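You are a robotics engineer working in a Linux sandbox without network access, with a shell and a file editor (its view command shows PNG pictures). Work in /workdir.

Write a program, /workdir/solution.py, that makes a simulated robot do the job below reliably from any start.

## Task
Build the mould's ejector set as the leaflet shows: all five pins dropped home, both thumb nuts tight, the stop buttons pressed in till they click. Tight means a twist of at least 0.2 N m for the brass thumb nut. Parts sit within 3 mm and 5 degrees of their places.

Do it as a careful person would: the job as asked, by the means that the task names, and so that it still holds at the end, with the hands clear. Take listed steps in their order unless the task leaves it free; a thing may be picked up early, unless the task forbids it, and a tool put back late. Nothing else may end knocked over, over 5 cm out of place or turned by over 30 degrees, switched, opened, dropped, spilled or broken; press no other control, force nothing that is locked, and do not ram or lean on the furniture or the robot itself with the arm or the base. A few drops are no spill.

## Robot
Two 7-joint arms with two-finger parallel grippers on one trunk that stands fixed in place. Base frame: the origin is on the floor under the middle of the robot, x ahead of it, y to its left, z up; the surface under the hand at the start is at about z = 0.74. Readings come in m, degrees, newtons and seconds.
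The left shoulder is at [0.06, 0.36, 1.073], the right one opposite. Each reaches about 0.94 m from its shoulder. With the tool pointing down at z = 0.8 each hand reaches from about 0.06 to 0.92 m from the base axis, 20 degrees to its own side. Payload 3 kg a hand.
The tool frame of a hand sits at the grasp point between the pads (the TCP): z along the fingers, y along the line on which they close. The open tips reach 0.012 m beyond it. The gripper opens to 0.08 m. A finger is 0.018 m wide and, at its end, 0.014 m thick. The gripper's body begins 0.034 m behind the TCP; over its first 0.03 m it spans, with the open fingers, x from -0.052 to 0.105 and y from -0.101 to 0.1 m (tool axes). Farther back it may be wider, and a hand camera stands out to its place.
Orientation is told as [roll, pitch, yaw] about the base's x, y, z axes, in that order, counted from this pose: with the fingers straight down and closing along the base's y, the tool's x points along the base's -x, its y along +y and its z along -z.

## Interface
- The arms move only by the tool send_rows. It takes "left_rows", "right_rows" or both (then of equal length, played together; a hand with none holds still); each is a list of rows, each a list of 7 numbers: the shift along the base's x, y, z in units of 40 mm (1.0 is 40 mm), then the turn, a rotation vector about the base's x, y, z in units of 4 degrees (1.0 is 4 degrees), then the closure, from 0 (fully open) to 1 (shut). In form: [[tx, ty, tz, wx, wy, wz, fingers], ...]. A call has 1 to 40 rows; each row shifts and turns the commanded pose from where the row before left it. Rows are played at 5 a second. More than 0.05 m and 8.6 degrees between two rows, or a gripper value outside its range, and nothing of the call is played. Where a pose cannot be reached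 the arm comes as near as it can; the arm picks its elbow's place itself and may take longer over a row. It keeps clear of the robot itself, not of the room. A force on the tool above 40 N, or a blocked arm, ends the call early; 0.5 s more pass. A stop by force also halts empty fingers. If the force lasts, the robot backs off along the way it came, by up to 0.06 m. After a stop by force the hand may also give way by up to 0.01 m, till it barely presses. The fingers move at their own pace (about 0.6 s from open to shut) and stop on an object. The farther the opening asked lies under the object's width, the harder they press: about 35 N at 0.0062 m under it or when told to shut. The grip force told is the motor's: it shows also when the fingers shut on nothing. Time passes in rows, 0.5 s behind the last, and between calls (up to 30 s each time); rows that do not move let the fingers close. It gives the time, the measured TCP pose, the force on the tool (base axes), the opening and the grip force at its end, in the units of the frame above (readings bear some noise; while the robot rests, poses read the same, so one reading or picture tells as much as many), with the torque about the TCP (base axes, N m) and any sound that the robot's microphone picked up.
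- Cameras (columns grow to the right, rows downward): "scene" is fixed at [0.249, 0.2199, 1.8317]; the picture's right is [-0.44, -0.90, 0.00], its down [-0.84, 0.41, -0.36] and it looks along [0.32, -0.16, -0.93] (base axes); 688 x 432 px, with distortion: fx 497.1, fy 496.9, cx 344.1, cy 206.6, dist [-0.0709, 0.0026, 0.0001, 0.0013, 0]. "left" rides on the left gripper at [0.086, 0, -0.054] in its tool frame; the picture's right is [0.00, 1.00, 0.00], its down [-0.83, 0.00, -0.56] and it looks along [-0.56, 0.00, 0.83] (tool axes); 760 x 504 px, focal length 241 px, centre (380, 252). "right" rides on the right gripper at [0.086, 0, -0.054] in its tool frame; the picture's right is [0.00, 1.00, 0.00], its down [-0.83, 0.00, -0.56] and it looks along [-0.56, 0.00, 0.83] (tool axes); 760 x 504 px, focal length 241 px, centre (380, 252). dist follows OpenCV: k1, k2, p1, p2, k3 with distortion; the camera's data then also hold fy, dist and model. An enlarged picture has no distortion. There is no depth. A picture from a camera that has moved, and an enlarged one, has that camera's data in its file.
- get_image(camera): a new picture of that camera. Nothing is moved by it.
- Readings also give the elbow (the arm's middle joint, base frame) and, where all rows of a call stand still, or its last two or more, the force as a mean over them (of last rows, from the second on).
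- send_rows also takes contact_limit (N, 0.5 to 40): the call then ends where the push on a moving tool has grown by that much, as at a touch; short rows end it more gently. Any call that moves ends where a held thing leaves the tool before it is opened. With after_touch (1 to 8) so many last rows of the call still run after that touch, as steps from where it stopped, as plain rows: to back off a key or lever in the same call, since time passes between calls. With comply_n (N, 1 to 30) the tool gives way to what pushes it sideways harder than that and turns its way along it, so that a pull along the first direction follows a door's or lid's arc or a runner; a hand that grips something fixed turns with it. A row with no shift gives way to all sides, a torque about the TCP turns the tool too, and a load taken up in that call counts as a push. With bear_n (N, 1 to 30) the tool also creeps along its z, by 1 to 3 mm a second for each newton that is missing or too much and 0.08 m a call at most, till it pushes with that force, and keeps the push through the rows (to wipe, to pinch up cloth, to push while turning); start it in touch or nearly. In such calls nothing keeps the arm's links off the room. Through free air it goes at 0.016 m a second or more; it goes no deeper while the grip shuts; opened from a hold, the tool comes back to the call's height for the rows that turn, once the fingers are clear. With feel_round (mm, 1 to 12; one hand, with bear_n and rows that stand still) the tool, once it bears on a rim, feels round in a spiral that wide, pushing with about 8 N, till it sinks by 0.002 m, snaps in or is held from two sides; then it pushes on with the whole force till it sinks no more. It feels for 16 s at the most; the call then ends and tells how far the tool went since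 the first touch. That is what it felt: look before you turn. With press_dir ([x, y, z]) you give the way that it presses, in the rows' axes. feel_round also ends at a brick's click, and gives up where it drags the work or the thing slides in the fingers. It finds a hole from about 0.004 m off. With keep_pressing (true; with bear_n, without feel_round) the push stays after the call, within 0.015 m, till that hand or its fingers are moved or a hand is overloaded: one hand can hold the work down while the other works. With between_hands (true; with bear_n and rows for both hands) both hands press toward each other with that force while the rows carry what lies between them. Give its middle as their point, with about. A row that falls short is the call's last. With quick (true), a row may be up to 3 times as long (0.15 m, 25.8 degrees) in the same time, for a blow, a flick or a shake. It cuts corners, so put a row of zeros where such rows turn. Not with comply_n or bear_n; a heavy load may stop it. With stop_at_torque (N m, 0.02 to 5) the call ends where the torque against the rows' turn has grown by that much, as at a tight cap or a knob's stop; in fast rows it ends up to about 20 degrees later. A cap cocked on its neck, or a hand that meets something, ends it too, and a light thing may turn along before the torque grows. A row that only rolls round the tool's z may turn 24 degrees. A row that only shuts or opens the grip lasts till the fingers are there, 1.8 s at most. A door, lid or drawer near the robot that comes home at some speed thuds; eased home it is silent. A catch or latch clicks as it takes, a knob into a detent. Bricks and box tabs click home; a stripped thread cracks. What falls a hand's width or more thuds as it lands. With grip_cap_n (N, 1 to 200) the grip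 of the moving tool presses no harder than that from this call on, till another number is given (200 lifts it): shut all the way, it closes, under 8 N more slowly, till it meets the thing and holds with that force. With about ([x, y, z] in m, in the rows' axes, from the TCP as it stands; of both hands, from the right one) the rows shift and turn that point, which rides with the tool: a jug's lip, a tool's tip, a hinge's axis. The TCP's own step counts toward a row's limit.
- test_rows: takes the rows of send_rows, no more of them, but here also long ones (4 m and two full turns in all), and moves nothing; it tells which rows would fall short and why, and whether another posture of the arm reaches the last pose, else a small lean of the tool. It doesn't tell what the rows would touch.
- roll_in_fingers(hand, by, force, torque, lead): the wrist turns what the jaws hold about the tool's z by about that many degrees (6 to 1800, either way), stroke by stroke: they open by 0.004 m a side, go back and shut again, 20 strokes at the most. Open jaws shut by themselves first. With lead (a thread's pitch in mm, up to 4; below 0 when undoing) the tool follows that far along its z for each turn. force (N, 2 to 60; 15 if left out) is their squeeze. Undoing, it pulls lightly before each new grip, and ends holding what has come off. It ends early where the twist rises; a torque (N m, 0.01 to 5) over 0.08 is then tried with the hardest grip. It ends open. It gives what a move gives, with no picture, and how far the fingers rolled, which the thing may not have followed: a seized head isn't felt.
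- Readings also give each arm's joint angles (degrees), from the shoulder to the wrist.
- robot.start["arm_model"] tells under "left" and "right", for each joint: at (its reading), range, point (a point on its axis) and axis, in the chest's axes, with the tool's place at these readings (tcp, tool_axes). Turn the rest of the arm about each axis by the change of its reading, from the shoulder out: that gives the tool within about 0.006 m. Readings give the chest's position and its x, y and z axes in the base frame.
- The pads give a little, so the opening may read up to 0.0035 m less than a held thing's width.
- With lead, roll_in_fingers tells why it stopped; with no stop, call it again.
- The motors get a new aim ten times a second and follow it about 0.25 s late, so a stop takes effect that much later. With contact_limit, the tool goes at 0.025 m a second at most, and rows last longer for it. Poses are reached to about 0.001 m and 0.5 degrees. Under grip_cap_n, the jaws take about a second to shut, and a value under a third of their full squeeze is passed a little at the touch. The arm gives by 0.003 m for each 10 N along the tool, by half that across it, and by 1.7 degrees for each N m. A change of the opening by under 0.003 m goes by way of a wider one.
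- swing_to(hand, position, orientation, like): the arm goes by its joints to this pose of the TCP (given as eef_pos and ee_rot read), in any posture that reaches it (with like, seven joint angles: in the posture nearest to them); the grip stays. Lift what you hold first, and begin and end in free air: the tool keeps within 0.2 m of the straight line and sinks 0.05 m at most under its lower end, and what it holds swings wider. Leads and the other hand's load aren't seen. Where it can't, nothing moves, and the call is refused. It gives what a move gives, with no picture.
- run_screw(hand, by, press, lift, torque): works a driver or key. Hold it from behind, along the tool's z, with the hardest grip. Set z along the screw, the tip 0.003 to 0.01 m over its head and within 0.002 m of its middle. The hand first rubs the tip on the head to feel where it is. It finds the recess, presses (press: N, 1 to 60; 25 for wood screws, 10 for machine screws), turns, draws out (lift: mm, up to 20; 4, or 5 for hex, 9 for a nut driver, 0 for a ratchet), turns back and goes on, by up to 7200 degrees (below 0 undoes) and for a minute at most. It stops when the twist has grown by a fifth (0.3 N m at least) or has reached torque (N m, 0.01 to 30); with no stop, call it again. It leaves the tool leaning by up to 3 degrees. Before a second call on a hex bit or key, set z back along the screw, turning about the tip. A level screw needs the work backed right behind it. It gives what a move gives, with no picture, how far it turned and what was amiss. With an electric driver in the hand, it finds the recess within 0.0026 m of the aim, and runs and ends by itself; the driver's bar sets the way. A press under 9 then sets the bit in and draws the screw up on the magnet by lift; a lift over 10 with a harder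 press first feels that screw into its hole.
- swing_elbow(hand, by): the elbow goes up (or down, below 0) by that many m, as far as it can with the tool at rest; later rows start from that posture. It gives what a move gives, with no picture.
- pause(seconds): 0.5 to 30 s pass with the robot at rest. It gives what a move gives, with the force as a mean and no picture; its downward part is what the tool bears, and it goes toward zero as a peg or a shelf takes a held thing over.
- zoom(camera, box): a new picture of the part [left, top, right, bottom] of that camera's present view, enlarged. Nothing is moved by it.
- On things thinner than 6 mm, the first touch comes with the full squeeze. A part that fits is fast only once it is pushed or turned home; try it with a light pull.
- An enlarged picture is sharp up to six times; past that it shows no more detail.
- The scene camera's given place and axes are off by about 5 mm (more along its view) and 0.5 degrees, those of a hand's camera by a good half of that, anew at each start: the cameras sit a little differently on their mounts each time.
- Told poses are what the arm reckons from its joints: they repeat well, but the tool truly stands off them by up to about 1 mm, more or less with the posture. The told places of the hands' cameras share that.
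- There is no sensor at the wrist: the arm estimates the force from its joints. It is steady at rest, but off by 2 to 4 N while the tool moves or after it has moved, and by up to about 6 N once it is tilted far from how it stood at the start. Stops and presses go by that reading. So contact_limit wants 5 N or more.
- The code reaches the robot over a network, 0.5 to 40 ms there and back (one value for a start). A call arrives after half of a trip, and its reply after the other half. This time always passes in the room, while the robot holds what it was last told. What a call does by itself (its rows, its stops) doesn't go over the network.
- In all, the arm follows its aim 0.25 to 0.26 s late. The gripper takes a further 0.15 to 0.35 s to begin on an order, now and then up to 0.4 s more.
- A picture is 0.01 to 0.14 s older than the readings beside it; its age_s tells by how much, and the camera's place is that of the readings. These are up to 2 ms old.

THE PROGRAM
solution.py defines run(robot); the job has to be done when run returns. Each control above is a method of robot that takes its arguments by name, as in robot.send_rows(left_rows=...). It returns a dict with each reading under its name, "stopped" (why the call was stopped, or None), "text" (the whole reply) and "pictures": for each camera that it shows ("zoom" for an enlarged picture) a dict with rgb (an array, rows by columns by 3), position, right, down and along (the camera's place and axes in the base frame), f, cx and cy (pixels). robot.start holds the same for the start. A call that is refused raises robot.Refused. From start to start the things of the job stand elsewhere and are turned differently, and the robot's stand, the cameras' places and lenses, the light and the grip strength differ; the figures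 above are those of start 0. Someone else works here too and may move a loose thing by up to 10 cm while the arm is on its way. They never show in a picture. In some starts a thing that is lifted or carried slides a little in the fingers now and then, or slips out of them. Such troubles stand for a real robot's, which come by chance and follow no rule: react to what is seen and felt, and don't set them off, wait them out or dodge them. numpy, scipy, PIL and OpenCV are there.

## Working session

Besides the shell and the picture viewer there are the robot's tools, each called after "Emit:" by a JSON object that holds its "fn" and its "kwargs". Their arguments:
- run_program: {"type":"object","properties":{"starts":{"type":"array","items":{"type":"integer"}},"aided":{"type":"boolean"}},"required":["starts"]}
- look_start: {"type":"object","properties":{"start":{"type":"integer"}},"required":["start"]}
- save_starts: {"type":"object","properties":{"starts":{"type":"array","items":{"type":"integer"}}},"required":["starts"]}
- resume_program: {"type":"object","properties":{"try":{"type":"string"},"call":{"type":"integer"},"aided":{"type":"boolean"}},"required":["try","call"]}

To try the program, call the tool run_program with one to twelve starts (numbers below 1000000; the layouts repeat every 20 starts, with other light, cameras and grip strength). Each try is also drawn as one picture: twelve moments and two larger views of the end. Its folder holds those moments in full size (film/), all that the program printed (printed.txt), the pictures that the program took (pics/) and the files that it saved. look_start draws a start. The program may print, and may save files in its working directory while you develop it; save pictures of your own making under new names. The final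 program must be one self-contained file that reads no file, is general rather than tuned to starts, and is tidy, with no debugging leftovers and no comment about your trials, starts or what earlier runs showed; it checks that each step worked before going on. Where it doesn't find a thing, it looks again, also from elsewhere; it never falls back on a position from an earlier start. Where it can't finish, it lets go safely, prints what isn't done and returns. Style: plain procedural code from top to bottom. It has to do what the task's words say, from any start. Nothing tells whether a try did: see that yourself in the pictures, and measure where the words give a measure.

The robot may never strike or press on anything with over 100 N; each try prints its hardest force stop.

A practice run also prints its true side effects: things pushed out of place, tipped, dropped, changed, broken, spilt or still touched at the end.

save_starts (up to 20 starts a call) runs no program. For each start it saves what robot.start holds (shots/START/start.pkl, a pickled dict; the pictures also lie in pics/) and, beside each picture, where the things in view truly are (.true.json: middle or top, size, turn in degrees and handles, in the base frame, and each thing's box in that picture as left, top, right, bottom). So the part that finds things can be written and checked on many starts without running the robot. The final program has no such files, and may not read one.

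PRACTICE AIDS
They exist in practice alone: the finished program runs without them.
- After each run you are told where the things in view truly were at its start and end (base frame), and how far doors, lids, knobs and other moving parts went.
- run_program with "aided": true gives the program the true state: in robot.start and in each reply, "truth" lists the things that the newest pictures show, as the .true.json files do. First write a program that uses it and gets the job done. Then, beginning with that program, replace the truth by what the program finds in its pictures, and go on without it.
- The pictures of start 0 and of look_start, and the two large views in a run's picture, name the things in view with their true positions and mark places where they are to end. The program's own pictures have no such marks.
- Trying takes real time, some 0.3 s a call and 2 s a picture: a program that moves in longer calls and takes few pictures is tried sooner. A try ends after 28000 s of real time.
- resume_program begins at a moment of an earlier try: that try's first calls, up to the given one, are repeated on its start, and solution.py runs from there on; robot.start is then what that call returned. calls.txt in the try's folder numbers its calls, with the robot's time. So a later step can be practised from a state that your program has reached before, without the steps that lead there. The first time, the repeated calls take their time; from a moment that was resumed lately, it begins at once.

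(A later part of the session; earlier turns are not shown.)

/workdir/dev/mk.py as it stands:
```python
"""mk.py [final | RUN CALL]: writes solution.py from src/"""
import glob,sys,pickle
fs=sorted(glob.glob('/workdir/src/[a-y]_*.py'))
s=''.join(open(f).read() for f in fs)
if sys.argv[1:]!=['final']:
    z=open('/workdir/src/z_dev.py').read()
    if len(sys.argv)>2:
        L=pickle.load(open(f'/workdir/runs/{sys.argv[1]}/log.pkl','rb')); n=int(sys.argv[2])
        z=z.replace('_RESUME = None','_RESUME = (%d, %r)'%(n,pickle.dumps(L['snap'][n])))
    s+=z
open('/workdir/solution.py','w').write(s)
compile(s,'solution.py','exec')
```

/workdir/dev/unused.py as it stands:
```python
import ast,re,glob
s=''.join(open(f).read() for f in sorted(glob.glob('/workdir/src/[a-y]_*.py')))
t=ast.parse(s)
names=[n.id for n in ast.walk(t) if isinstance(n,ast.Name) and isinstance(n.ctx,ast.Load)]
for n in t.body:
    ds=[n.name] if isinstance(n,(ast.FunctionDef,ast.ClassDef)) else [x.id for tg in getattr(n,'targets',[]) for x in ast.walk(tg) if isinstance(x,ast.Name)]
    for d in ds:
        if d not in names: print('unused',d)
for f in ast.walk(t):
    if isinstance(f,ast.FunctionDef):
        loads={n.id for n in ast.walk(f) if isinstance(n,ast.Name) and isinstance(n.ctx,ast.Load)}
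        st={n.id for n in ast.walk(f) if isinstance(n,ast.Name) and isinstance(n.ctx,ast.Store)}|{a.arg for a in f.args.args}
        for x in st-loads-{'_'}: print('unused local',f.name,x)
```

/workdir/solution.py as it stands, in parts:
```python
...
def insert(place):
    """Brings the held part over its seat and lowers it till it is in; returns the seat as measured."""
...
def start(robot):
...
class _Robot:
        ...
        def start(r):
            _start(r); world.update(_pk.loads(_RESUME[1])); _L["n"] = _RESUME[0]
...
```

```bash
cd /workdir && sed -n 1,330p src/c_see.py
```

```text
# ---------------------------------------------------------------- pictures

def camera_view(picture, tool, correction):
    """A picture's lens with its camera's true place and axes (rows: right, down, along)."""
    axes = CAMERA_AXES @ tool[:3, :3].T
    return {"f": picture["f"], "centre": np.array([picture["cx"], picture["cy"]]),
            "at": apply(tool, CAMERA_AT) + correction[:3] @ axes,
            "axes": Rotation.from_rotvec(correction[3:], degrees=True).as_matrix().T @ axes}


def project(view, points):
    local = (np.asarray(points, float) - view["at"]) @ view["axes"].T
    return view["centre"] + view["f"] * local[..., :2] / np.maximum(local[..., 2:], 1.0)


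def toward(view, pixel, z):
    """The point at height z that a pixel shows."""
    ray = np.r_[pixel - view["centre"], view["f"]] @ view["axes"]
    return view["at"] + ray * (z - view["at"][2]) / min(ray[2], -1e-3)


def sample(image, pixels):
    pixels = np.clip(pixels - 0.5, -9, 9999).astype(np.float32)
    return cv2.remap(image, pixels[..., 0], pixels[..., 1], cv2.INTER_LINEAR)


def cover(mask, view, points):
    """Blanks out of a mask what a convex body hides."""
    hull = cv2.convexHull(np.clip(project(view, points), -5000, 5000).astype(np.int32))
    cv2.fillConvexPoly(mask, hull, 0)


def develop(hand, picture, tool, opening):
    """Makes a view of a picture: colours with the table as grey, and a mask of what the hand leaves free."""
    view = camera_view(picture, tool, world["correction"][hand])
    rgb = np.asarray(picture["rgb"], np.float32)
    if hand not in world["balance"]:
        grey = np.median(rgb[100:300, 150:610].reshape(-1, 3), axis=0)
        world["balance"][hand] = grey.mean() / grey
    free = np.ones(rgb.shape[:2], np.float32)
    for low, high in hand_boxes(opening)[:6] + [((-40, -110, -60), (20, 110, -33))]:
        cover(free, view, apply(tool, corners(low, high)))
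    view.update(rgb=rgb * world["balance"][hand], free=cv2.erode(free, np.ones((7, 7))),
                raw=picture, tool=tool, hand=hand)
    return view


def look(hand, points=None, past_load=True):
    """A new view from a hand's camera, enlarged to show these points if any are given."""
    tool = tool_now(hand)
    if points is None:
        picture = world["robot"].get_image(camera=hand)["pictures"][hand]
    else:
        whole = camera_view(LENS, tool, world["correction"][hand])
        pixels = np.clip(project(whole, points), 0, (760, 480))
        half = np.array([380, 252]) * np.clip((np.ptp(pixels, axis=0) / (760, 504)).max() + 0.03, 1 / 6, 0.99)
        middle = np.clip((pixels.min(0) + pixels.max(0)) / 2, half, (760, 504) - half)
        box = [int(round(v)) for v in (*(middle - half), *(middle + half))]
        picture = world["robot"].zoom(camera=hand, box=box)["pictures"]["zoom"]
    view = develop(hand, picture, tool, opening_now(hand))
    if world["held"] and past_load:
        cover(view["free"], view, around(world["held"]["kind"], tool @ world["held"]["grip"], 1))
    return view


def unhidden(eye, points, blocks):
    """Which of the points no column hides from an eye."""
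    points = np.reshape(points, (-1, 3))
    paths = points + (eye - points) * np.linspace(0.01, 0.7, 40)[:, None, None]
    return np.all([(beyond(paths, block) > 0) | (paths[..., 2] < block[7]) for block in blocks], axis=(0, 1))


def leaflet_corners(pose):
    return apply(pose, [(x, y, z) for x in (-214, 214) for y, z in ((-100, 0), (100, 0), (0, 268))])


def overhead(view, z, step):
    """The view as seen from straight above on the plane at height z: colours, mask, and x, y of each pixel."""
    height, width = view["free"].shape
    seen = np.array([toward(view, (u, v), z)[:2] for u in (0, width) for v in (0, height)])
    drop = view["at"][2] - z
    low = np.maximum.reduce([seen.min(0), view["at"][:2] - 1.1 * drop, TABLE_LOW])
    high = np.minimum.reduce([seen.max(0), view["at"][:2] + 1.1 * drop, TABLE_HIGH])
    high = np.maximum(high, low + 20 * step)
    grid = np.stack(np.meshgrid(np.arange(low[0], high[0], step), np.arange(low[1], high[1], step), [z]), -1)[:, :, 0]
    free = view["free"].copy()
    for leaflet in world["things"]["leaflet"]:
        cover(free, view, leaflet_corners(leaflet))
    pixels = project(view, grid)
    return sample(view["rgb"], pixels), sample(free, pixels) > 0.99, grid[..., :2]


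def in_sight(view, points):
    pixels = project(view, np.reshape(points, (1, -1, 3)))
    return sample(view["free"], pixels)[0] > 0.99


def coloured(rgb, kind):
    """Mask of the pixels that have the colour of this kind of thing."""
    hue, saturation, value = cv2.split(cv2.cvtColor(cv2.GaussianBlur(rgb, (0, 0), 0.8), cv2.COLOR_RGB2HSV))
    if kind in ("core", "rail", "pin", "button"):
        return (saturation < 0.25) | (value * saturation < 25)
    middle, spread, least = {"red": (2, 15, 0.5), "green": (142, 30, 0.35), "spring": (228, 22, 0.45),
                             "rack": (35, 14, 0.36), "nut": (44, 17, 0.48), "sprue": (40, 20, 0.4)}[kind]
    return (abs(wrap(hue - middle)) < spread) & (saturation > least) & (value * saturation > 12)


# ---------------------------------------------------------------- finding things roughly

def blobs(view, kind, z, step=1.0):
    """Patches of a kind's colour on the plane at height z: (middle, length, width, yaw, area, whole in view)."""
    rgb, free, grid = overhead(view, z, step)
    mask = (coloured(rgb, kind) & free).astype(np.uint8)
    mask = cv2.morphologyEx(mask, cv2.MORPH_CLOSE, np.ones((3, 3), np.uint8))
    inner = cv2.erode(free.astype(np.uint8), np.ones((5, 5), np.uint8), borderValue=0)
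    found = []
    for outline in cv2.findContours(mask, cv2.RETR_EXTERNAL, cv2.CHAIN_APPROX_NONE)[0]:
        area = cv2.contourArea(outline) * step ** 2
        if area > 100:
            middle, (a, b), angle = cv2.minAreaRect(outline)
            whole = inner[outline[:, 0, 1], outline[:, 0, 0]].all()
            found.append((grid[0, 0] + step * np.array(middle), step * max(a, b), step * min(a, b),
                          angle if a >= b else angle + 90, area, whole))
    return found


def find_slabs(view, kind, base=TABLE):
    """Plates and the pin block, by their colour and size."""
    length, width, height = SIZE[kind]
    slack = 45 if kind == "rack" else 20
    return [frame(*middle, base, yaw) for middle, long, wide, yaw, area, whole in blobs(view, kind, base + height - 6)
            if whole and -8 < long - length < slack and -8 < wide - width < slack and area > 0.75 * length * width]


def find_springs(view):
    return [frame(*middle, TABLE) for middle, long, wide, _, area, whole in blobs(view, "spring", TABLE + 15)
            if whole and 15 < wide < 28 and long < 60 and area > 200]


def find_nuts(view):
    """Brass discs of a nut's size with little of that colour round them."""
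    rgb, free, grid = overhead(view, TABLE + 12, 1.0)
    brass = coloured(rgb, "nut").astype(np.float32)
    radius = np.hypot(*np.mgrid[-21:22, -21:22])
    ring, outside = (radius > 5) & (radius < 11.5), (radius > 17) & (radius < 21)
    score = cv2.filter2D(brass, -1, ring / ring.sum() - 1.5 * outside / outside.sum())
    inner = cv2.erode(free.astype(np.uint8), np.ones((27, 27), np.uint8), borderValue=0)
    score = cv2.GaussianBlur(score, (0, 0), 1.5) * inner
    return [frame(*grid[i, j], TABLE) for i, j in peaks(score, 0.6, 21)]


def peaks(score, least, apart):
    tops = np.argwhere((score >= cv2.dilate(score, np.ones((apart, apart), np.uint8))) & (score > least))
    kept = []
    for top in tops:
        if all(distance(top, other) > apart / 2 for other in kept):
            kept.append(top)
    return kept


def dark_spots(view, z):
    """Holes of about 10 mm in bare steel at height z."""
    rgb, free, grid = overhead(view, z, 1.0)
    grey = cv2.GaussianBlur(rgb.mean(2), (0, 0), 1.3)
    plain = cv2.GaussianBlur(rgb.min(2) / (rgb.max(2) + 1), (0, 0), 1.3) > 0.7
    steel = grey * plain * free
    rim = np.min([np.roll(steel, (round(7 * np.cos(a)), round(7 * np.sin(a))), (0, 1))
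                  for a in np.arange(8) * np.pi / 4], axis=0)
    score = cv2.GaussianBlur(np.maximum((rim - grey) / (rim + 10), 0) * free, (0, 0), 1.0)
    return np.array([grid[i, j] for i, j in peaks(score, 0.17, 11)]).reshape(-1, 2)


def find_core(view):
    """The bare core plate, by the pattern of its five holes."""
    spots = dark_spots(view, CORE_TOP)
    pattern = [(x, y, 0) for x, y in PIN_HOLES + [(0, 0)]]
    best, least = [], 7.0
    for a, b in itertools.permutations(spots, 2):
        if abs(distance(a, b) - 87) < 4:
            for skew in (-23, 23):
                pose = frame(*(a + b) / 2, TABLE, np.degrees(np.arctan2(*(a - b)[::-1])) + skew)
                misses = np.linalg.norm(apply(pose, pattern)[:, None, :2] - spots, axis=2).min(1)
                if np.sort(misses)[:4].sum() < least:
                    best, least = [pose], np.sort(misses)[:4].sum()
    return best


def find_rails(view):
    """Standing rails: two holes with an even steel strip between them that stands out from its sides."""
    found = []
    grey = view["rgb"].mean(2)
    for a, b in itertools.combinations(dark_spots(view, TABLE + 62), 2):
        if abs(distance(a, b) - 110) < 4:
            pose = frame(*(a + b) / 2, TABLE, np.degrees(np.arctan2(*(a - b)[::-1])))
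            lines = [[(x, y, 62) for x in range(-44, 45, 4)] for y in (-14, -4, 4, 14)]
            shade = np.log(sample(grey, project(view, apply(pose, lines))) + 5)
            steps = np.median(abs(shade[[1, 2]] - shade[[0, 3]]), axis=1)
            if abs(np.diff(shade[1:3])).max() < 0.16 and steps.max() > 0.25:
                found.append(pose)
    return found


def find_leaflet(views):
    """The leaflet's pose, from where its white face borders on darker ground."""
    along = [(x, -96.5, 0) for x in range(-200, 201, 25)]
    slope = np.array([0, 0.342, 0.940])
    sides = [[np.array([s * 210, -96.5, 0]) + k * slope for k in range(15, 280, 30)] for s in (-1, 1)]
    border = np.array(along + sides[0] + sides[1])
    inward = np.array([slope] * len(along) + [(1, 0, 0)] * len(sides[0]) + [(-1, 0, 0)] * len(sides[1]))
    shades = [np.log(cv2.GaussianBlur(view["rgb"].min(2), (0, 0), 1.0) + 10) for view in views]
    best = np.array([950.0, 0.0, -90.0])
    for span, step, gap in (((300, 420, 44), (12, 30, 4), 14), ((16, 40, 5), (3, 5, 1), 6)):
        axes = [np.arange(b - s, b + s + 0.1, d) for b, s, d in zip(best, span, step)]
        places = np.stack(np.meshgrid(axes[0], axes[1], [TABLE]), -1).reshape(-1, 1, 3)
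        top = -np.inf
        for yaw in axes[2]:
            score = 0
            for view, shade in zip(views, shades):
                inner, outer = (project(view, places + apply(frame(0, 0, 0, yaw), border + s * gap * inward))
                                for s in (1, -1))
                seen = sample(view["free"], inner) * sample(view["free"], outer) > 0.99
                score = score + (np.clip(sample(shade, inner) - sample(shade, outer), -0.6, 0.6) * seen).sum(1)
            if score.max() > top:
                top, best = score.max(), np.array([*places[score.argmax(), 0, :2], yaw])
    return frame(best[0], best[1], TABLE, best[2]), top


def find(view, kind):
    """The poses of the things of a kind that stand loose in this view."""
    if kind in ("red", "green", "rack"):
        found = find_slabs(view, kind)
    else:
        found = {"core": find_core, "rail": find_rails, "spring": find_springs, "nut": find_nuts}[kind](view)
    if kind in FIXTURES:
        return found
    fixed = obstacles(but=movables() + [("leaflet", pose) for pose in loose("leaflet")])
    top = [(share * SIZE[kind][0], 0, SIZE[kind][2]) for share in (-0.367, 0, 0.367)]
    return [pose for pose in found if unhidden(view["at"], apply(pose, top), fixed).all()]


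def turned_like(pose, other):
    """The same pose or its twin, half a turn round, whichever is nearer to another."""
    return pose if abs(wrap(heading(pose) - heading(other))) < 90 else pose @ frame(0, 0, 0, 180)


def buttons_in_front(view, rack):
    """The pin block's pose, turned so that the black buttons are where its frame has them."""
    red, near = view["rgb"][..., 0].copy(), range(-12, 13, 3)
    spots = [(x + dx, y + dy, 49) for x, y in RACK_SLOTS["button"] for dx in near for dy in near]
    return min((rack, rack @ frame(0, 0, 0, 180)),
               key=lambda twin: np.sort(sample(red, project(view, [apply(twin, spots)]))[0])[:30].mean())


def notice(view, kinds=FREE_STANDING):
    """Brings what is known of the loose things up to date with a view."""
    for kind in kinds:
        known, found = world["things"][kind], find(view, kind)
        if kind == "core" and known:
            continue
        if kind == "rack":
            fits = [fit(view, kind, pose, (18, 18, 0, 4, 0, 0)) for pose in found]
            found = [pose for pose, share in fits
                     if share > (0.6 if known and same_place(kind, pose, known[0]) else 0.25)]
            found = [turned_like(pose, known[0]) if known else buttons_in_front(view, pose) for pose in found]
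        found = [new for new in found if all(upright(old) for old in known if same_place(kind, old, new))]
        others = [old for old in known if not any(same_place(kind, old, new) for new in found)]
        others.sort(key=lambda old: in_sight(view, around(kind, old, 5)).all())
        world["things"][kind] = (found + others)[:wanted(kind)]


# ---------------------------------------------------------------- measuring things closely

def edges(kind, pose, eye):
    """Points on a thing's edges as seen from eye, and the edges' directions there, in its own frame."""
    found, eye = [], apply(inverse(pose), eye)
    facing = np.degrees(np.arctan2(eye[1], eye[0]))

    def line(a, b, count):
        a, b = np.array(a, float), np.array(b, float)
        found.extend((a + (b - a) * (k + 0.5) / count, (b - a) / np.linalg.norm(b - a)) for k in range(count))

    def rim(x, y, z, radius, count, span=360.0):
        for angle in np.radians(facing + span * ((np.arange(count) + 0.5) / count - 0.5)):
            cos, sin = np.cos(angle), np.sin(angle)
            found.append(((x + radius * cos, y + radius * sin, z), (-sin, cos, 0)))

    def flanks(radius, z0, z1, count):
        for side in (-1, 1):
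            angle = np.radians(facing) + side * np.arccos(min(radius / max(np.hypot(eye[0], eye[1]), 1e-6), 1))
            x, y = radius * np.cos(angle), radius * np.sin(angle)
            line((x, y, z0), (x, y, z1), count)

    length, _, height = SIZE[kind]
    up, lying = pose[2, :3], abs(pose[2, 2]) < 0.7
    if kind in HEADED:
        for radius, z0, z1 in HEADED[kind]:
            for z in (z0, z1):
                rim(0, 0, z, radius - 0.7 * (radius > 12 and (eye[2] > z) == (z == z1)), int(8 + 3 * radius))
            flanks(radius, z0, z1, int((z1 - z0) * 0.6 * np.hypot(eye[0], eye[1]) / np.linalg.norm(eye)))
        if kind == "nut":
            rim(0, 0, height * (eye[2] > 0), 3.5, 18)
        points, ways = (np.array(some, float) for some in zip(*found))
        paths = points + (eye - points) / np.linalg.norm(eye) * np.arange(1, 30)[:, None, None]
        off_axis = np.hypot(paths[..., 0], paths[..., 1])
        inside = [(off_axis < radius - 0.1) & (abs(2 * paths[..., 2] - z0 - z1) < z1 - z0 - 0.2)
                  for radius, z0, z1 in HEADED[kind]]
        shown = ~np.any(inside, axis=(0, 1))
        return points[shown], ways[shown]
    if kind in ROUND:
        rim(0, 0, height, length / 2, 40)
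    else:
        box = corners(*bounds(kind))
        face = box[np.sort(np.argsort(box @ (up * (abs(up) == abs(up).max())))[4:])][[0, 1, 3, 2, 0]]
        face -= 0.15 * (kind == "rail") * np.sign(face - face[:4].mean(0))
        for a, b in zip(face, face[1:]):
            line(a, b, max(10, int(np.linalg.norm(b - a) / 5)))
    circles = {"core": [(x, y, 4.7) for x, y in PIN_HOLES] + [(0, 0, 5.7)],
               "red": [(x, y, 7.7) for x, y in PIN_HOLES] + [(0, 0, 8.7)] + [(x, y, 5.5) for x, y in POSTS],
               "green": ([(x, y, 5.4) for x, y in POSTS] + [(x, y, 3.5) for x, y in STUDS]
                         + [(x, y, 3.2) for x, y in BUTTON_HOLES]),
               "rail": [(55, 0, 4.6), (-55, 0, 4.6)]}
    for x, y, radius in [] if lying else circles.get(kind, []):
        rim(x, y, height, radius, 24)
    for x, y in DOWELS if kind == "core" else []:
        rim(x, y, height + 14, 3.3, 16)
    if kind in PINS and np.hypot(eye[0], eye[1]) > 0.45 * (eye[2] - height):
        rim(0, 0, 82, length / 2, 16, 160)
        rim(0, 0, 0.5, length / 2 - 3.5, 12, 130)
        flanks(length / 2 - 3, 3, 70, 16)
    return np.array([point for point, _ in found], float), np.array([way for _, way in found], float)
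```

```bash
cd /workdir && sed -n 330,640p src/c_see.py
```

```text
    return np.array([point for point, _ in found], float), np.array([way for _, way in found], float)


def hole_pixel(view, point):
    """Where in the picture the middle of a dark hole near this point is, or None if it is not round and dark."""
    grey = view["rgb"].mean(2)
    offsets = np.stack(np.meshgrid(*[np.arange(-9, 9.1, 0.25)] * 2, [0]), -1)[:, :, 0]
    radius = np.linalg.norm(offsets, axis=2)
    for _ in range(4):
        patch = sample(grey, project(view, point + offsets))
        dark, bright = np.median(patch[radius < 2.5]), np.median(patch[(radius > 7) & (radius < 9)])
        weight = np.clip((0.7 * bright + 0.3 * dark - patch) / (0.4 * (bright - dark) + 1e-6), 0, 1) * (radius < 7.5)
        if dark > 0.6 * bright or weight.sum() < 500:
            return None
        point = point + (weight[..., None] * offsets).sum((0, 1)) / weight.sum()
    return project(view, point) if weight[radius > 6.8].sum() < 10 else None


def slopes(rgb, blur):
    """A picture's gradients across and down for each colour, and the brightness to measure them by."""
    rgb = cv2.GaussianBlur(rgb, (0, 0), blur)
    level = (cv2.GaussianBlur(rgb.max(2), (0, 0), 2 * blur) + 25) / (1.25 * np.hypot(blur, 1.0))
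    return cv2.Sobel(rgb, cv2.CV_32F, 1, 0, ksize=1), cv2.Sobel(rgb, cv2.CV_32F, 0, 1, ksize=1), level


def steepness(gradients, pixels, normals):
    step = sample(gradients[0], pixels) * normals[..., :1] + sample(gradients[1], pixels) * normals[..., 1:]
    return np.linalg.norm(step, axis=-1)


def fit(view, kind, pose, spans, about=None):
    """Moves a thing's pose till its edges lie on the picture's; returns it and the share of edges met.

    spans says how far it may shift and turn (x, y, z, yaw, pitch, roll) in the frame `about`, a level
    one at its middle unless given. Edges behind the hand or another thing are left out.
    """
    about = frame(*middle_of(kind, pose)) if about is None else about
    spans = np.array(spans, float)
    points, ways = edges(kind, pose, view["at"])
    shown = unhidden(view["at"], apply(pose, points), obstacles(but=[(kind, pose)]))
    if shown.sum() < 12:
        return pose, 0.0
    points, ways, free = points[shown], ways[shown], view["free"]
    local = apply(inverse(about) @ pose, points)
    way = project(view, apply(pose, points + 0.1 * ways)) - project(view, apply(pose, points))
    normals = way[:, ::-1] * (1, -1) / (np.linalg.norm(way, axis=1, keepdims=True) + 1e-9)
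    per_mm = view["f"] / np.maximum((apply(pose, points) - view["at"]) @ view["axes"][2], 20)

    def pixels_at(shifts):
        turns = Rotation.from_euler("xyz", shifts[:, :2:-1], degrees=True).as_matrix()
        return project(view, apply(about, local @ turns.transpose(0, 2, 1) + shifts[:, None, :3]))

    lever = np.r_[1, 1, 1, [np.radians(np.linalg.norm(local, axis=1).max())] * 3]
    shift, reach = np.zeros(6), np.where(spans * lever > 1.5, spans, 0)
    while (reach * lever).max() > 1.0:
        step = max((reach * lever).max() / 8, 0.5)
        axes = [s + np.linspace(-r, r, 2 * int(np.ceil(r * k / step)) + 1) for s, r, k in zip(shift, reach, lever)]
        shifts = np.stack(np.meshgrid(*axes), -1).reshape(-1, 6)
        gradients, scores = slopes(view["rgb"], max(0.45 * step * np.median(per_mm), 0.8)), []
        for some in np.array_split(shifts, len(shifts) // 1000 + 1):
            pixels = pixels_at(some)
            strength = steepness(gradients, pixels, normals) / (sample(gradients[2], pixels) + 1e-6)
            scores.append(np.where(sample(free, pixels) > 0.99, strength / (strength + 0.2), 0.25).mean(1))
        shift = shifts[np.concatenate(scores).argmax()]
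        reach = np.minimum(reach, 1.5 * step / lever) * (step > 0.6)

    gradients, movable, share = slopes(view["rgb"], 0.9), spans > 0, 0.0
    grain = np.median(np.linalg.norm(gradients[0], axis=2) / gradients[2])
    for reach in (1.2, 0.7, 0.5):
        pixels = pixels_at(shift[None])[0]
        offsets = np.maximum(reach * per_mm, 2.0)[:, None] * np.linspace(-1, 1, 41)
        strength = steepness(gradients, pixels[:, None] + offsets[..., None] * normals[:, None], normals[:, None])
        strength /= sample(gradients[2], pixels[:, None]) + 1e-6
        best = strength.argmax(1)
        peak = strength.max(1)
        tops = np.maximum(strength - 0.8 * peak[:, None], 0) * (abs(np.arange(41) - best[:, None]) < 8) + 1e-12
        targets = pixels + ((tops * offsets).sum(1) / tops.sum(1))[:, None] * normals
        visible = sample(free, pixels[None])[0] > 0.99
        met = visible & (best > 0) & (best < 40) & (peak > max(0.1, 3.5 * grain))
        if met.sum() < 12:
            return pose, 0.0

        def misses(values):
            shift[movable] = values
            return ((pixels_at(shift[None])[0] - targets) * normals).sum(1) / per_mm

        weights = met * peak / (peak + 0.15)
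        solved = least_squares(lambda v: np.r_[weights * misses(v), 0.15 * v / spans[movable]], shift[movable],
                               loss="cauchy", f_scale=0.15)
        if (abs(solved.x) > 1.5 * spans[movable] + 1).any():
            return pose, 0.0
        close = met & (abs(misses(solved.x)) < np.maximum(0.45, 0.8 / per_mm))
        share = close.sum() / max(visible.sum(), 0.3 * len(shown))
    return about @ frame(*shift) @ inverse(about) @ pose, share


def likeness(view, kind, pose):
    """How clearly a picture shows the edges of a thing in this pose, and how long they are in it."""
    points, ways = edges(kind, pose, view["at"])
    pixels = project(view, apply(pose, points))[None]
    along = project(view, apply(pose, points + ways)) - pixels[0]
    length = np.linalg.norm(along, axis=1) + 1e-9
    gradients = slopes(view["rgb"], max(0.3 * view["f"] / np.linalg.norm(pose[:3, 3] - view["at"]), 0.5))
    across, lengthwise = (steepness(gradients, pixels, way / length[:, None])[0]
                          for way in (along[:, ::-1] * (1, -1), along))
    clarity = np.maximum(across - lengthwise, 0) / (across + 0.05 * sample(gradients[2], pixels)[0] + 1e-9)
    shown = unhidden(view["at"], apply(pose, points), obstacles(but=[(kind, other) for other in loose(kind)]))
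    return np.average((clarity - 0.35) * shown * in_sight(view, apply(pose, points)), weights=length), length.sum()


def patches(view, kind):
    """The convex outlines, in pixels, of the patches of a kind's colour."""
    mask = (coloured(view["rgb"], kind) * view["free"]).astype(np.uint8)
    mask = cv2.morphologyEx(mask, cv2.MORPH_OPEN, np.ones((3, 3), np.uint8))
    gap = 2 * int(view["f"] / 200) + 3
    mask = cv2.morphologyEx(mask, cv2.MORPH_CLOSE, np.ones((gap, gap), np.uint8))
    outlines = cv2.findContours(mask, cv2.RETR_EXTERNAL, cv2.CHAIN_APPROX_SIMPLE)[0]
    return [cv2.convexHull(outline)[:, 0] + 0.5 for outline in outlines if cv2.contourArea(outline) > 60]


def fit_outline(view, kind, pose, outline, movable):
    """Moves a painted part's pose till it fills an outline; returns it and the mean misfit."""
    ways, body = compass(48), corners(*bounds(kind))
    if kind == "spring":
        body = np.array([(r * x, r * y, z) for r, z in ((8.5, 0), (10, 2), (10, 28), (8.5, 30)) for x, y in ways.T])
    about, shift = frame(*middle_of(kind, pose)), np.zeros(6)
    per_mm = view["f"] / max((about[:3, 3] - view["at"]) @ view["axes"][2], 20)
    inner = cv2.erode(view["free"], np.ones((9, 9)), borderValue=0)
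    shown = sample(inner, outline[(outline @ ways).argmax(0)][None])[0] > 0.99
    outermost = apply(pose, body)[(project(view, apply(pose, body)) @ ways).argmax(0)]
    shown &= unhidden(view["at"], outermost, obstacles(but=[(kind, other) for other in loose(kind)]))
    if shown.sum() < 18:
        return pose, np.inf

    def moved(values):
        shift[movable] = values
        return about @ frame(*shift) @ inverse(about) @ pose

    def misses(values):
        reach = (project(view, apply(moved(values), body)) @ ways).max(0) - (outline @ ways).max(0)
        return np.r_[reach[shown] / per_mm, 0.01 * values]

    solved = least_squares(misses, np.zeros(len(movable)), loss="soft_l1", f_scale=0.4, max_nfev=30)
    return moved(solved.x), abs(solved.fun[:shown.sum()]).mean()


def refine(view, kind, pose, reach):
    """A loose part's exact pose in a close view, or None if it is not within reach of where it was."""
    turns = kind not in ROUND or not upright(pose)
    level = abs(pose[2, :3]).max() > 0.999
    if kind == "spring" or (kind in PAINTED and not level):
        middle = project(view, middle_of(kind, pose))
        outlines = sorted(patches(view, kind), key=lambda outline: distance(outline.mean(0), middle))
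        if not outlines:
            return None
        seen, misfit = fit_outline(view, kind, pose, outlines[0], [0, 1, 3][:2 + turns])
        return seen if misfit < 0.8 and distance(seen[:, 3], pose[:, 3]) < 2 * reach else None
    seen, share = fit(view, kind, pose, (reach, reach, 0, turns * 0.6 * reach, 0, 0))
    if kind in HEADED:
        return seen if share > 0.6 or likeness(view, kind, seen)[0] > 0.2 else None
    return seen if share > (0.6 if kind == "rail" else 0.45) else None


# ---------------------------------------------------------------- finding a part that has strayed

def grounds():
    """The heights of the flat tops on which a part could have landed."""
    tops = [pose[2, 3] + SIZE[kind][2] for kind, pose in bodies()
            if kind in ("core", "rack", "red", "green") and upright(pose)]
    return sorted({TABLE, *np.round(tops)})


def study(view, kind, outline, blocks):
    """The pose of the painted part that fills an outline: at rest on something flat, or else leaning."""
    middle, (a, b), angle = cv2.minAreaRect(outline.astype(np.float32))
    way = np.array([np.cos(np.radians(angle + 90 * (a < b))), np.sin(np.radians(angle + 90 * (a < b)))])
    options = [(None, np.inf)]
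    for ground, (rest, (_, _, height)) in itertools.product(grounds(), RESTS[kind].items()):
        point, ahead = (toward(view, middle + k * way, ground + height) for k in (0, 1))
        if abs(ground_at(point, blocks) - ground) < 2:
            turns = kind not in ROUND or rest != "upright"
            pose = resting(kind, rest, *point[:2], ground, turns * np.degrees(np.arctan2(*(ahead - point)[1::-1])))
            options.append(fit_outline(view, kind, pose, outline, [0, 1, 3][:2 + turns]))
    pose, misfit = min(options, key=lambda option: option[1])
    if pose is not None and kind != "spring" and (misfit > 0.8 or refine(view, kind, pose, 3) is None):
        pose, misfit = fit_outline(view, kind, pose, outline, [0, 1, 2, 3, 4, 5])
    return pose if misfit < 1 and middle_of(kind, pose)[2] > TABLE else None


def hunt(view, kind, rest, ground, step=1.2, sight=(0, 0, 1)):
    """The poses, best first, at which a view shows edges like those of a part in this rest on this ground.

    sight points from the part toward the camera.
    """
    sight, plane = np.divide(sight, sight[2]), min(2 * RESTS[kind][rest][2], 8 if kind in ROUND else np.inf)
    rgb, free, grid = overhead(view, ground + plane, step)
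    across, down, level = slopes(rgb, 1.0)
    steep = np.array([np.linalg.norm(down * cos - across * sin, axis=2) / level
                      for cos, sin in compass(24).T[:12].tolist()])
    steep = np.maximum(steep - np.roll(steep, 6, 0), 0)
    border = int(max(SIZE[kind]) * (1 + np.linalg.norm(sight[:2])) / step)
    steep = np.pad(steep / (steep + 0.15) * free, ((0, 0), (border, border), (border, border))).astype(np.float32)
    best, turn = np.zeros(free.shape, np.float32), np.zeros(free.shape)
    for yaw in range(0, 180, 2) if kind not in ROUND else range(0, 360, 6 if rest in ("lying", "leaning") else 360):
        pose = resting(kind, rest, 0, 0, -plane, yaw)
        points, ways = edges(kind, pose, 1e4 * sight)
        points, ways = (some - some[:, 2:] * sight for some in (apply(pose, points), ways @ pose[:3, :3].T))
        places = np.round(points / step).astype(int) + border
        lines = np.round(np.degrees(np.arctan2(ways[:, 1], ways[:, 0])) / 15).astype(int) % 12
        weights = np.linalg.norm(ways, axis=1) / np.linalg.norm(ways, axis=1).sum()
        score = sum(weight * steep[k, y:y + free.shape[0], x:x + free.shape[1]]
                    for k, weight, (x, y, _) in zip(lines, weights.tolist(), places))
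        turn[score > best] = yaw
        best = np.maximum(best, score)
    found = sorted(peaks(best, 0.3, 11), key=lambda top: -best[tuple(top)])
    return [resting(kind, rest, *grid[i, j], ground, turn[i, j]) for i, j in found[:6]]


def lumps(view, kind, ground):
    """Points over a ground that have edges all round them at a nut's or button's radius, as (score, point)."""
    rgb, free, grid = overhead(view, ground + 8, 1.0)
    across, down, level = slopes(rgb, 1.0)
    radius, sides = SIZE[kind][0] // 2, []
    for cos, sin in compass(16).T.tolist():
        outward = across * cos + down * sin
        steep = np.linalg.norm(np.maximum(outward, 0) if kind == "button" else outward, axis=2) / level * free
        steep = np.max([np.roll(steep, (-round(r * sin), -round(r * cos)), (0, 1))
                        for r in range(radius * 7 // 8, radius + 4)], axis=0)
        sides.append(steep / (steep + 0.3))
    score = cv2.GaussianBlur(np.sort(sides, axis=0)[:8].mean(0), (0, 0), 1.0)
    return [(score[i, j], np.array([*grid[i, j], ground + 8])) for i, j in peaks(score, 0.4, 15)]


def identify(hand, kind, point):
    """The pose of the nut or button at one of those points, from an enlarged picture; None if there is none."""
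    view, options = look(hand, point + corners([-22] * 3, [22] * 3)), []
    guesses = [hunt(view, kind, rest, point[2] - 8, 0.6, view["at"] - point)
               for rest in RESTS[kind] if rest != "tipping"]
    for poses in guesses + [homes(kind)]:
        for pose in [pose for pose in poses if distance(middle_of(kind, pose), point) < 20][:2]:
            pose = fit(view, kind, pose, (1.5, 1.5, 0, 6 * (abs(pose[2, 2]) < 0.99), 0, 0))[0]
            options.append((*likeness(view, kind, pose), pose))
    clarity, _, pose = max(options, key=lambda option: option[0] * option[1], default=(0, 0, None))
    return pose if clarity > 0.2 and has_colour(view, kind, pose) else None


def has_colour(view, kind, pose):
    """Whether the top of a thing in this pose has the colour of its kind."""
    rim = apply(pose, edges(kind, pose, middle_of(kind, pose) + (0, 0, 1e4))[0])
    return coloured(sample(view["rgb"], project(view, [0.7 * rim + 0.3 * rim.mean(0)])), kind).mean() > 0.55


def has_space(kind, pose, blocks):
    """Whether a part could be in this pose without cutting into a known thing."""
    return gaps(apply(pose, box_points(*bounds(kind), 10)), blocks[blocks[:, 7] < summit(kind, pose) - 6]).min() > -7


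def examine(view, kind):
    """The exact poses of the parts of a kind that lie loose in a close view, however and on whatever."""
    blocks = obstacles(but=[(kind, pose) for pose in loose(kind)])
    if kind in PAINTED:
        view = dict(view, free=view["free"].copy())
        for name, place in world["built"]:
            if name == kind:
                cover(view["free"], view, around(kind, seat(place)))
        options = [study(view, kind, outline, blocks) for outline in patches(view, kind)]
    else:
        rough = homes(kind)
        for ground, rest in itertools.product(grounds(), RESTS[kind]) if kind == "rail" else []:
            rough += [pose for pose in hunt(view, kind, rest, ground) if (rest != "on_end" or ground == TABLE)
                      and abs(ground_at(middle_of(kind, pose), blocks) - ground) < 2 and has_space(kind, pose, blocks)]
        turn, least = (0, 0.5) if kind in ROUND else (2, 0.8)
        fits = [fit(view, kind, pose, (3, 3, 0, turn, 0, 0)) for pose in rough if has_colour(view, kind, pose)]
        options = [pose for pose, share in sorted(fits, key=lambda option: -option[1]) if share > least]
    if kind in HEADED:
        spots = sorted((spot for ground in grounds() for spot in lumps(view, kind, ground)), key=lambda spot: -spot[0])
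        spots = [point for _, point in spots if abs(ground_at(point, blocks) + 8 - point[2]) < 2
                 and unhidden(view["at"], point + (0, 0, 5), blocks).all()
                 and has_colour(view, kind, about_middle(kind, *point))]
        options += [identify(view["hand"], kind, point) for point in spots[:4]]
    found = []
    for pose in options:
        if pose is None or (pose[:2, 3] < TABLE_LOW).any() or (pose[:2, 3] > TABLE_HIGH).any():
            continue
        if unhidden(view["at"], middle_of(kind, pose) + (0, 0, 5), blocks).all():
            found.append(pose)
            blocks = np.r_[blocks, columns(kind, frame(0, 0, 20) @ pose)]
    return found


def confirm(view, kind, pose, reach):
    """A loose part's exact pose. If it is not there as thought, notes what the view shows instead.

    A part that has been doubted, looked for and found in the same place again is trusted.
    """
    seen = refine(view, kind, pose, reach)
    forget(kind, pose)
    shown = examine(view, kind) if seen is None else [seen]
    trusted = abs(middle_of(kind, pose) - world["doubted"]).max() < 5
    if trusted and not any(same_place(kind, pose, other) for other in shown):
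        shown.append(pose)
    for found in shown:
        remember(kind, found)
        twin = min(twins(kind, found), key=lambda twin: abs(twin - pose)[:3, :3].sum())
        if seen is None and abs(around(kind, twin) - around(kind, pose)).max() < 2 * reach:
            seen = twin
    if seen is None:
        world["lost_at"] = world["doubted"] = middle_of(kind, pose)
        world["failed"].append((view["hand"], view["tool"]))
        raise Mishap("the %s is not where it was" % kind)
    return seen
```

```bash
cd /workdir && python3 - <<'E'
import sys; sys.path.insert(0,'dev'); from ed import sub
sub('D','def start(robot):','def set_up(robot):')
sub('D','''    start(robot)
    try:''','''    set_up(robot)
    try:''')
sub('Z','global start, survey','global set_up, survey')
sub('Z','_start, _s, _c = start, survey','_start, _s, _c = set_up, survey')
sub('Z','        def start(r):','        def set_up(r):')
E
python3 dev/mk.py final && python3 dev/unused.py; grep -n '.\{121,\}' solution.py; grep -n "open(\|pickle\|truth\|print(" solution.py; wc -l solution.py; md5sum solution.py
```

```text
unused run
1840:    print("Not sure that the %s is home." % kind)
1865:            print("Trying again:", mishap)
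1880:        print("Not done: a stop button has not been heard to click.")
1891:    print("Stopped: %s." % trouble)
1894:            print("Not done: the %s at %g, %g mm from the core plate's middle." % (kind, *place[:2]))
1930 solution.py
f10fbdfcdb98548d816b97cd088a34f6  solution.py
```

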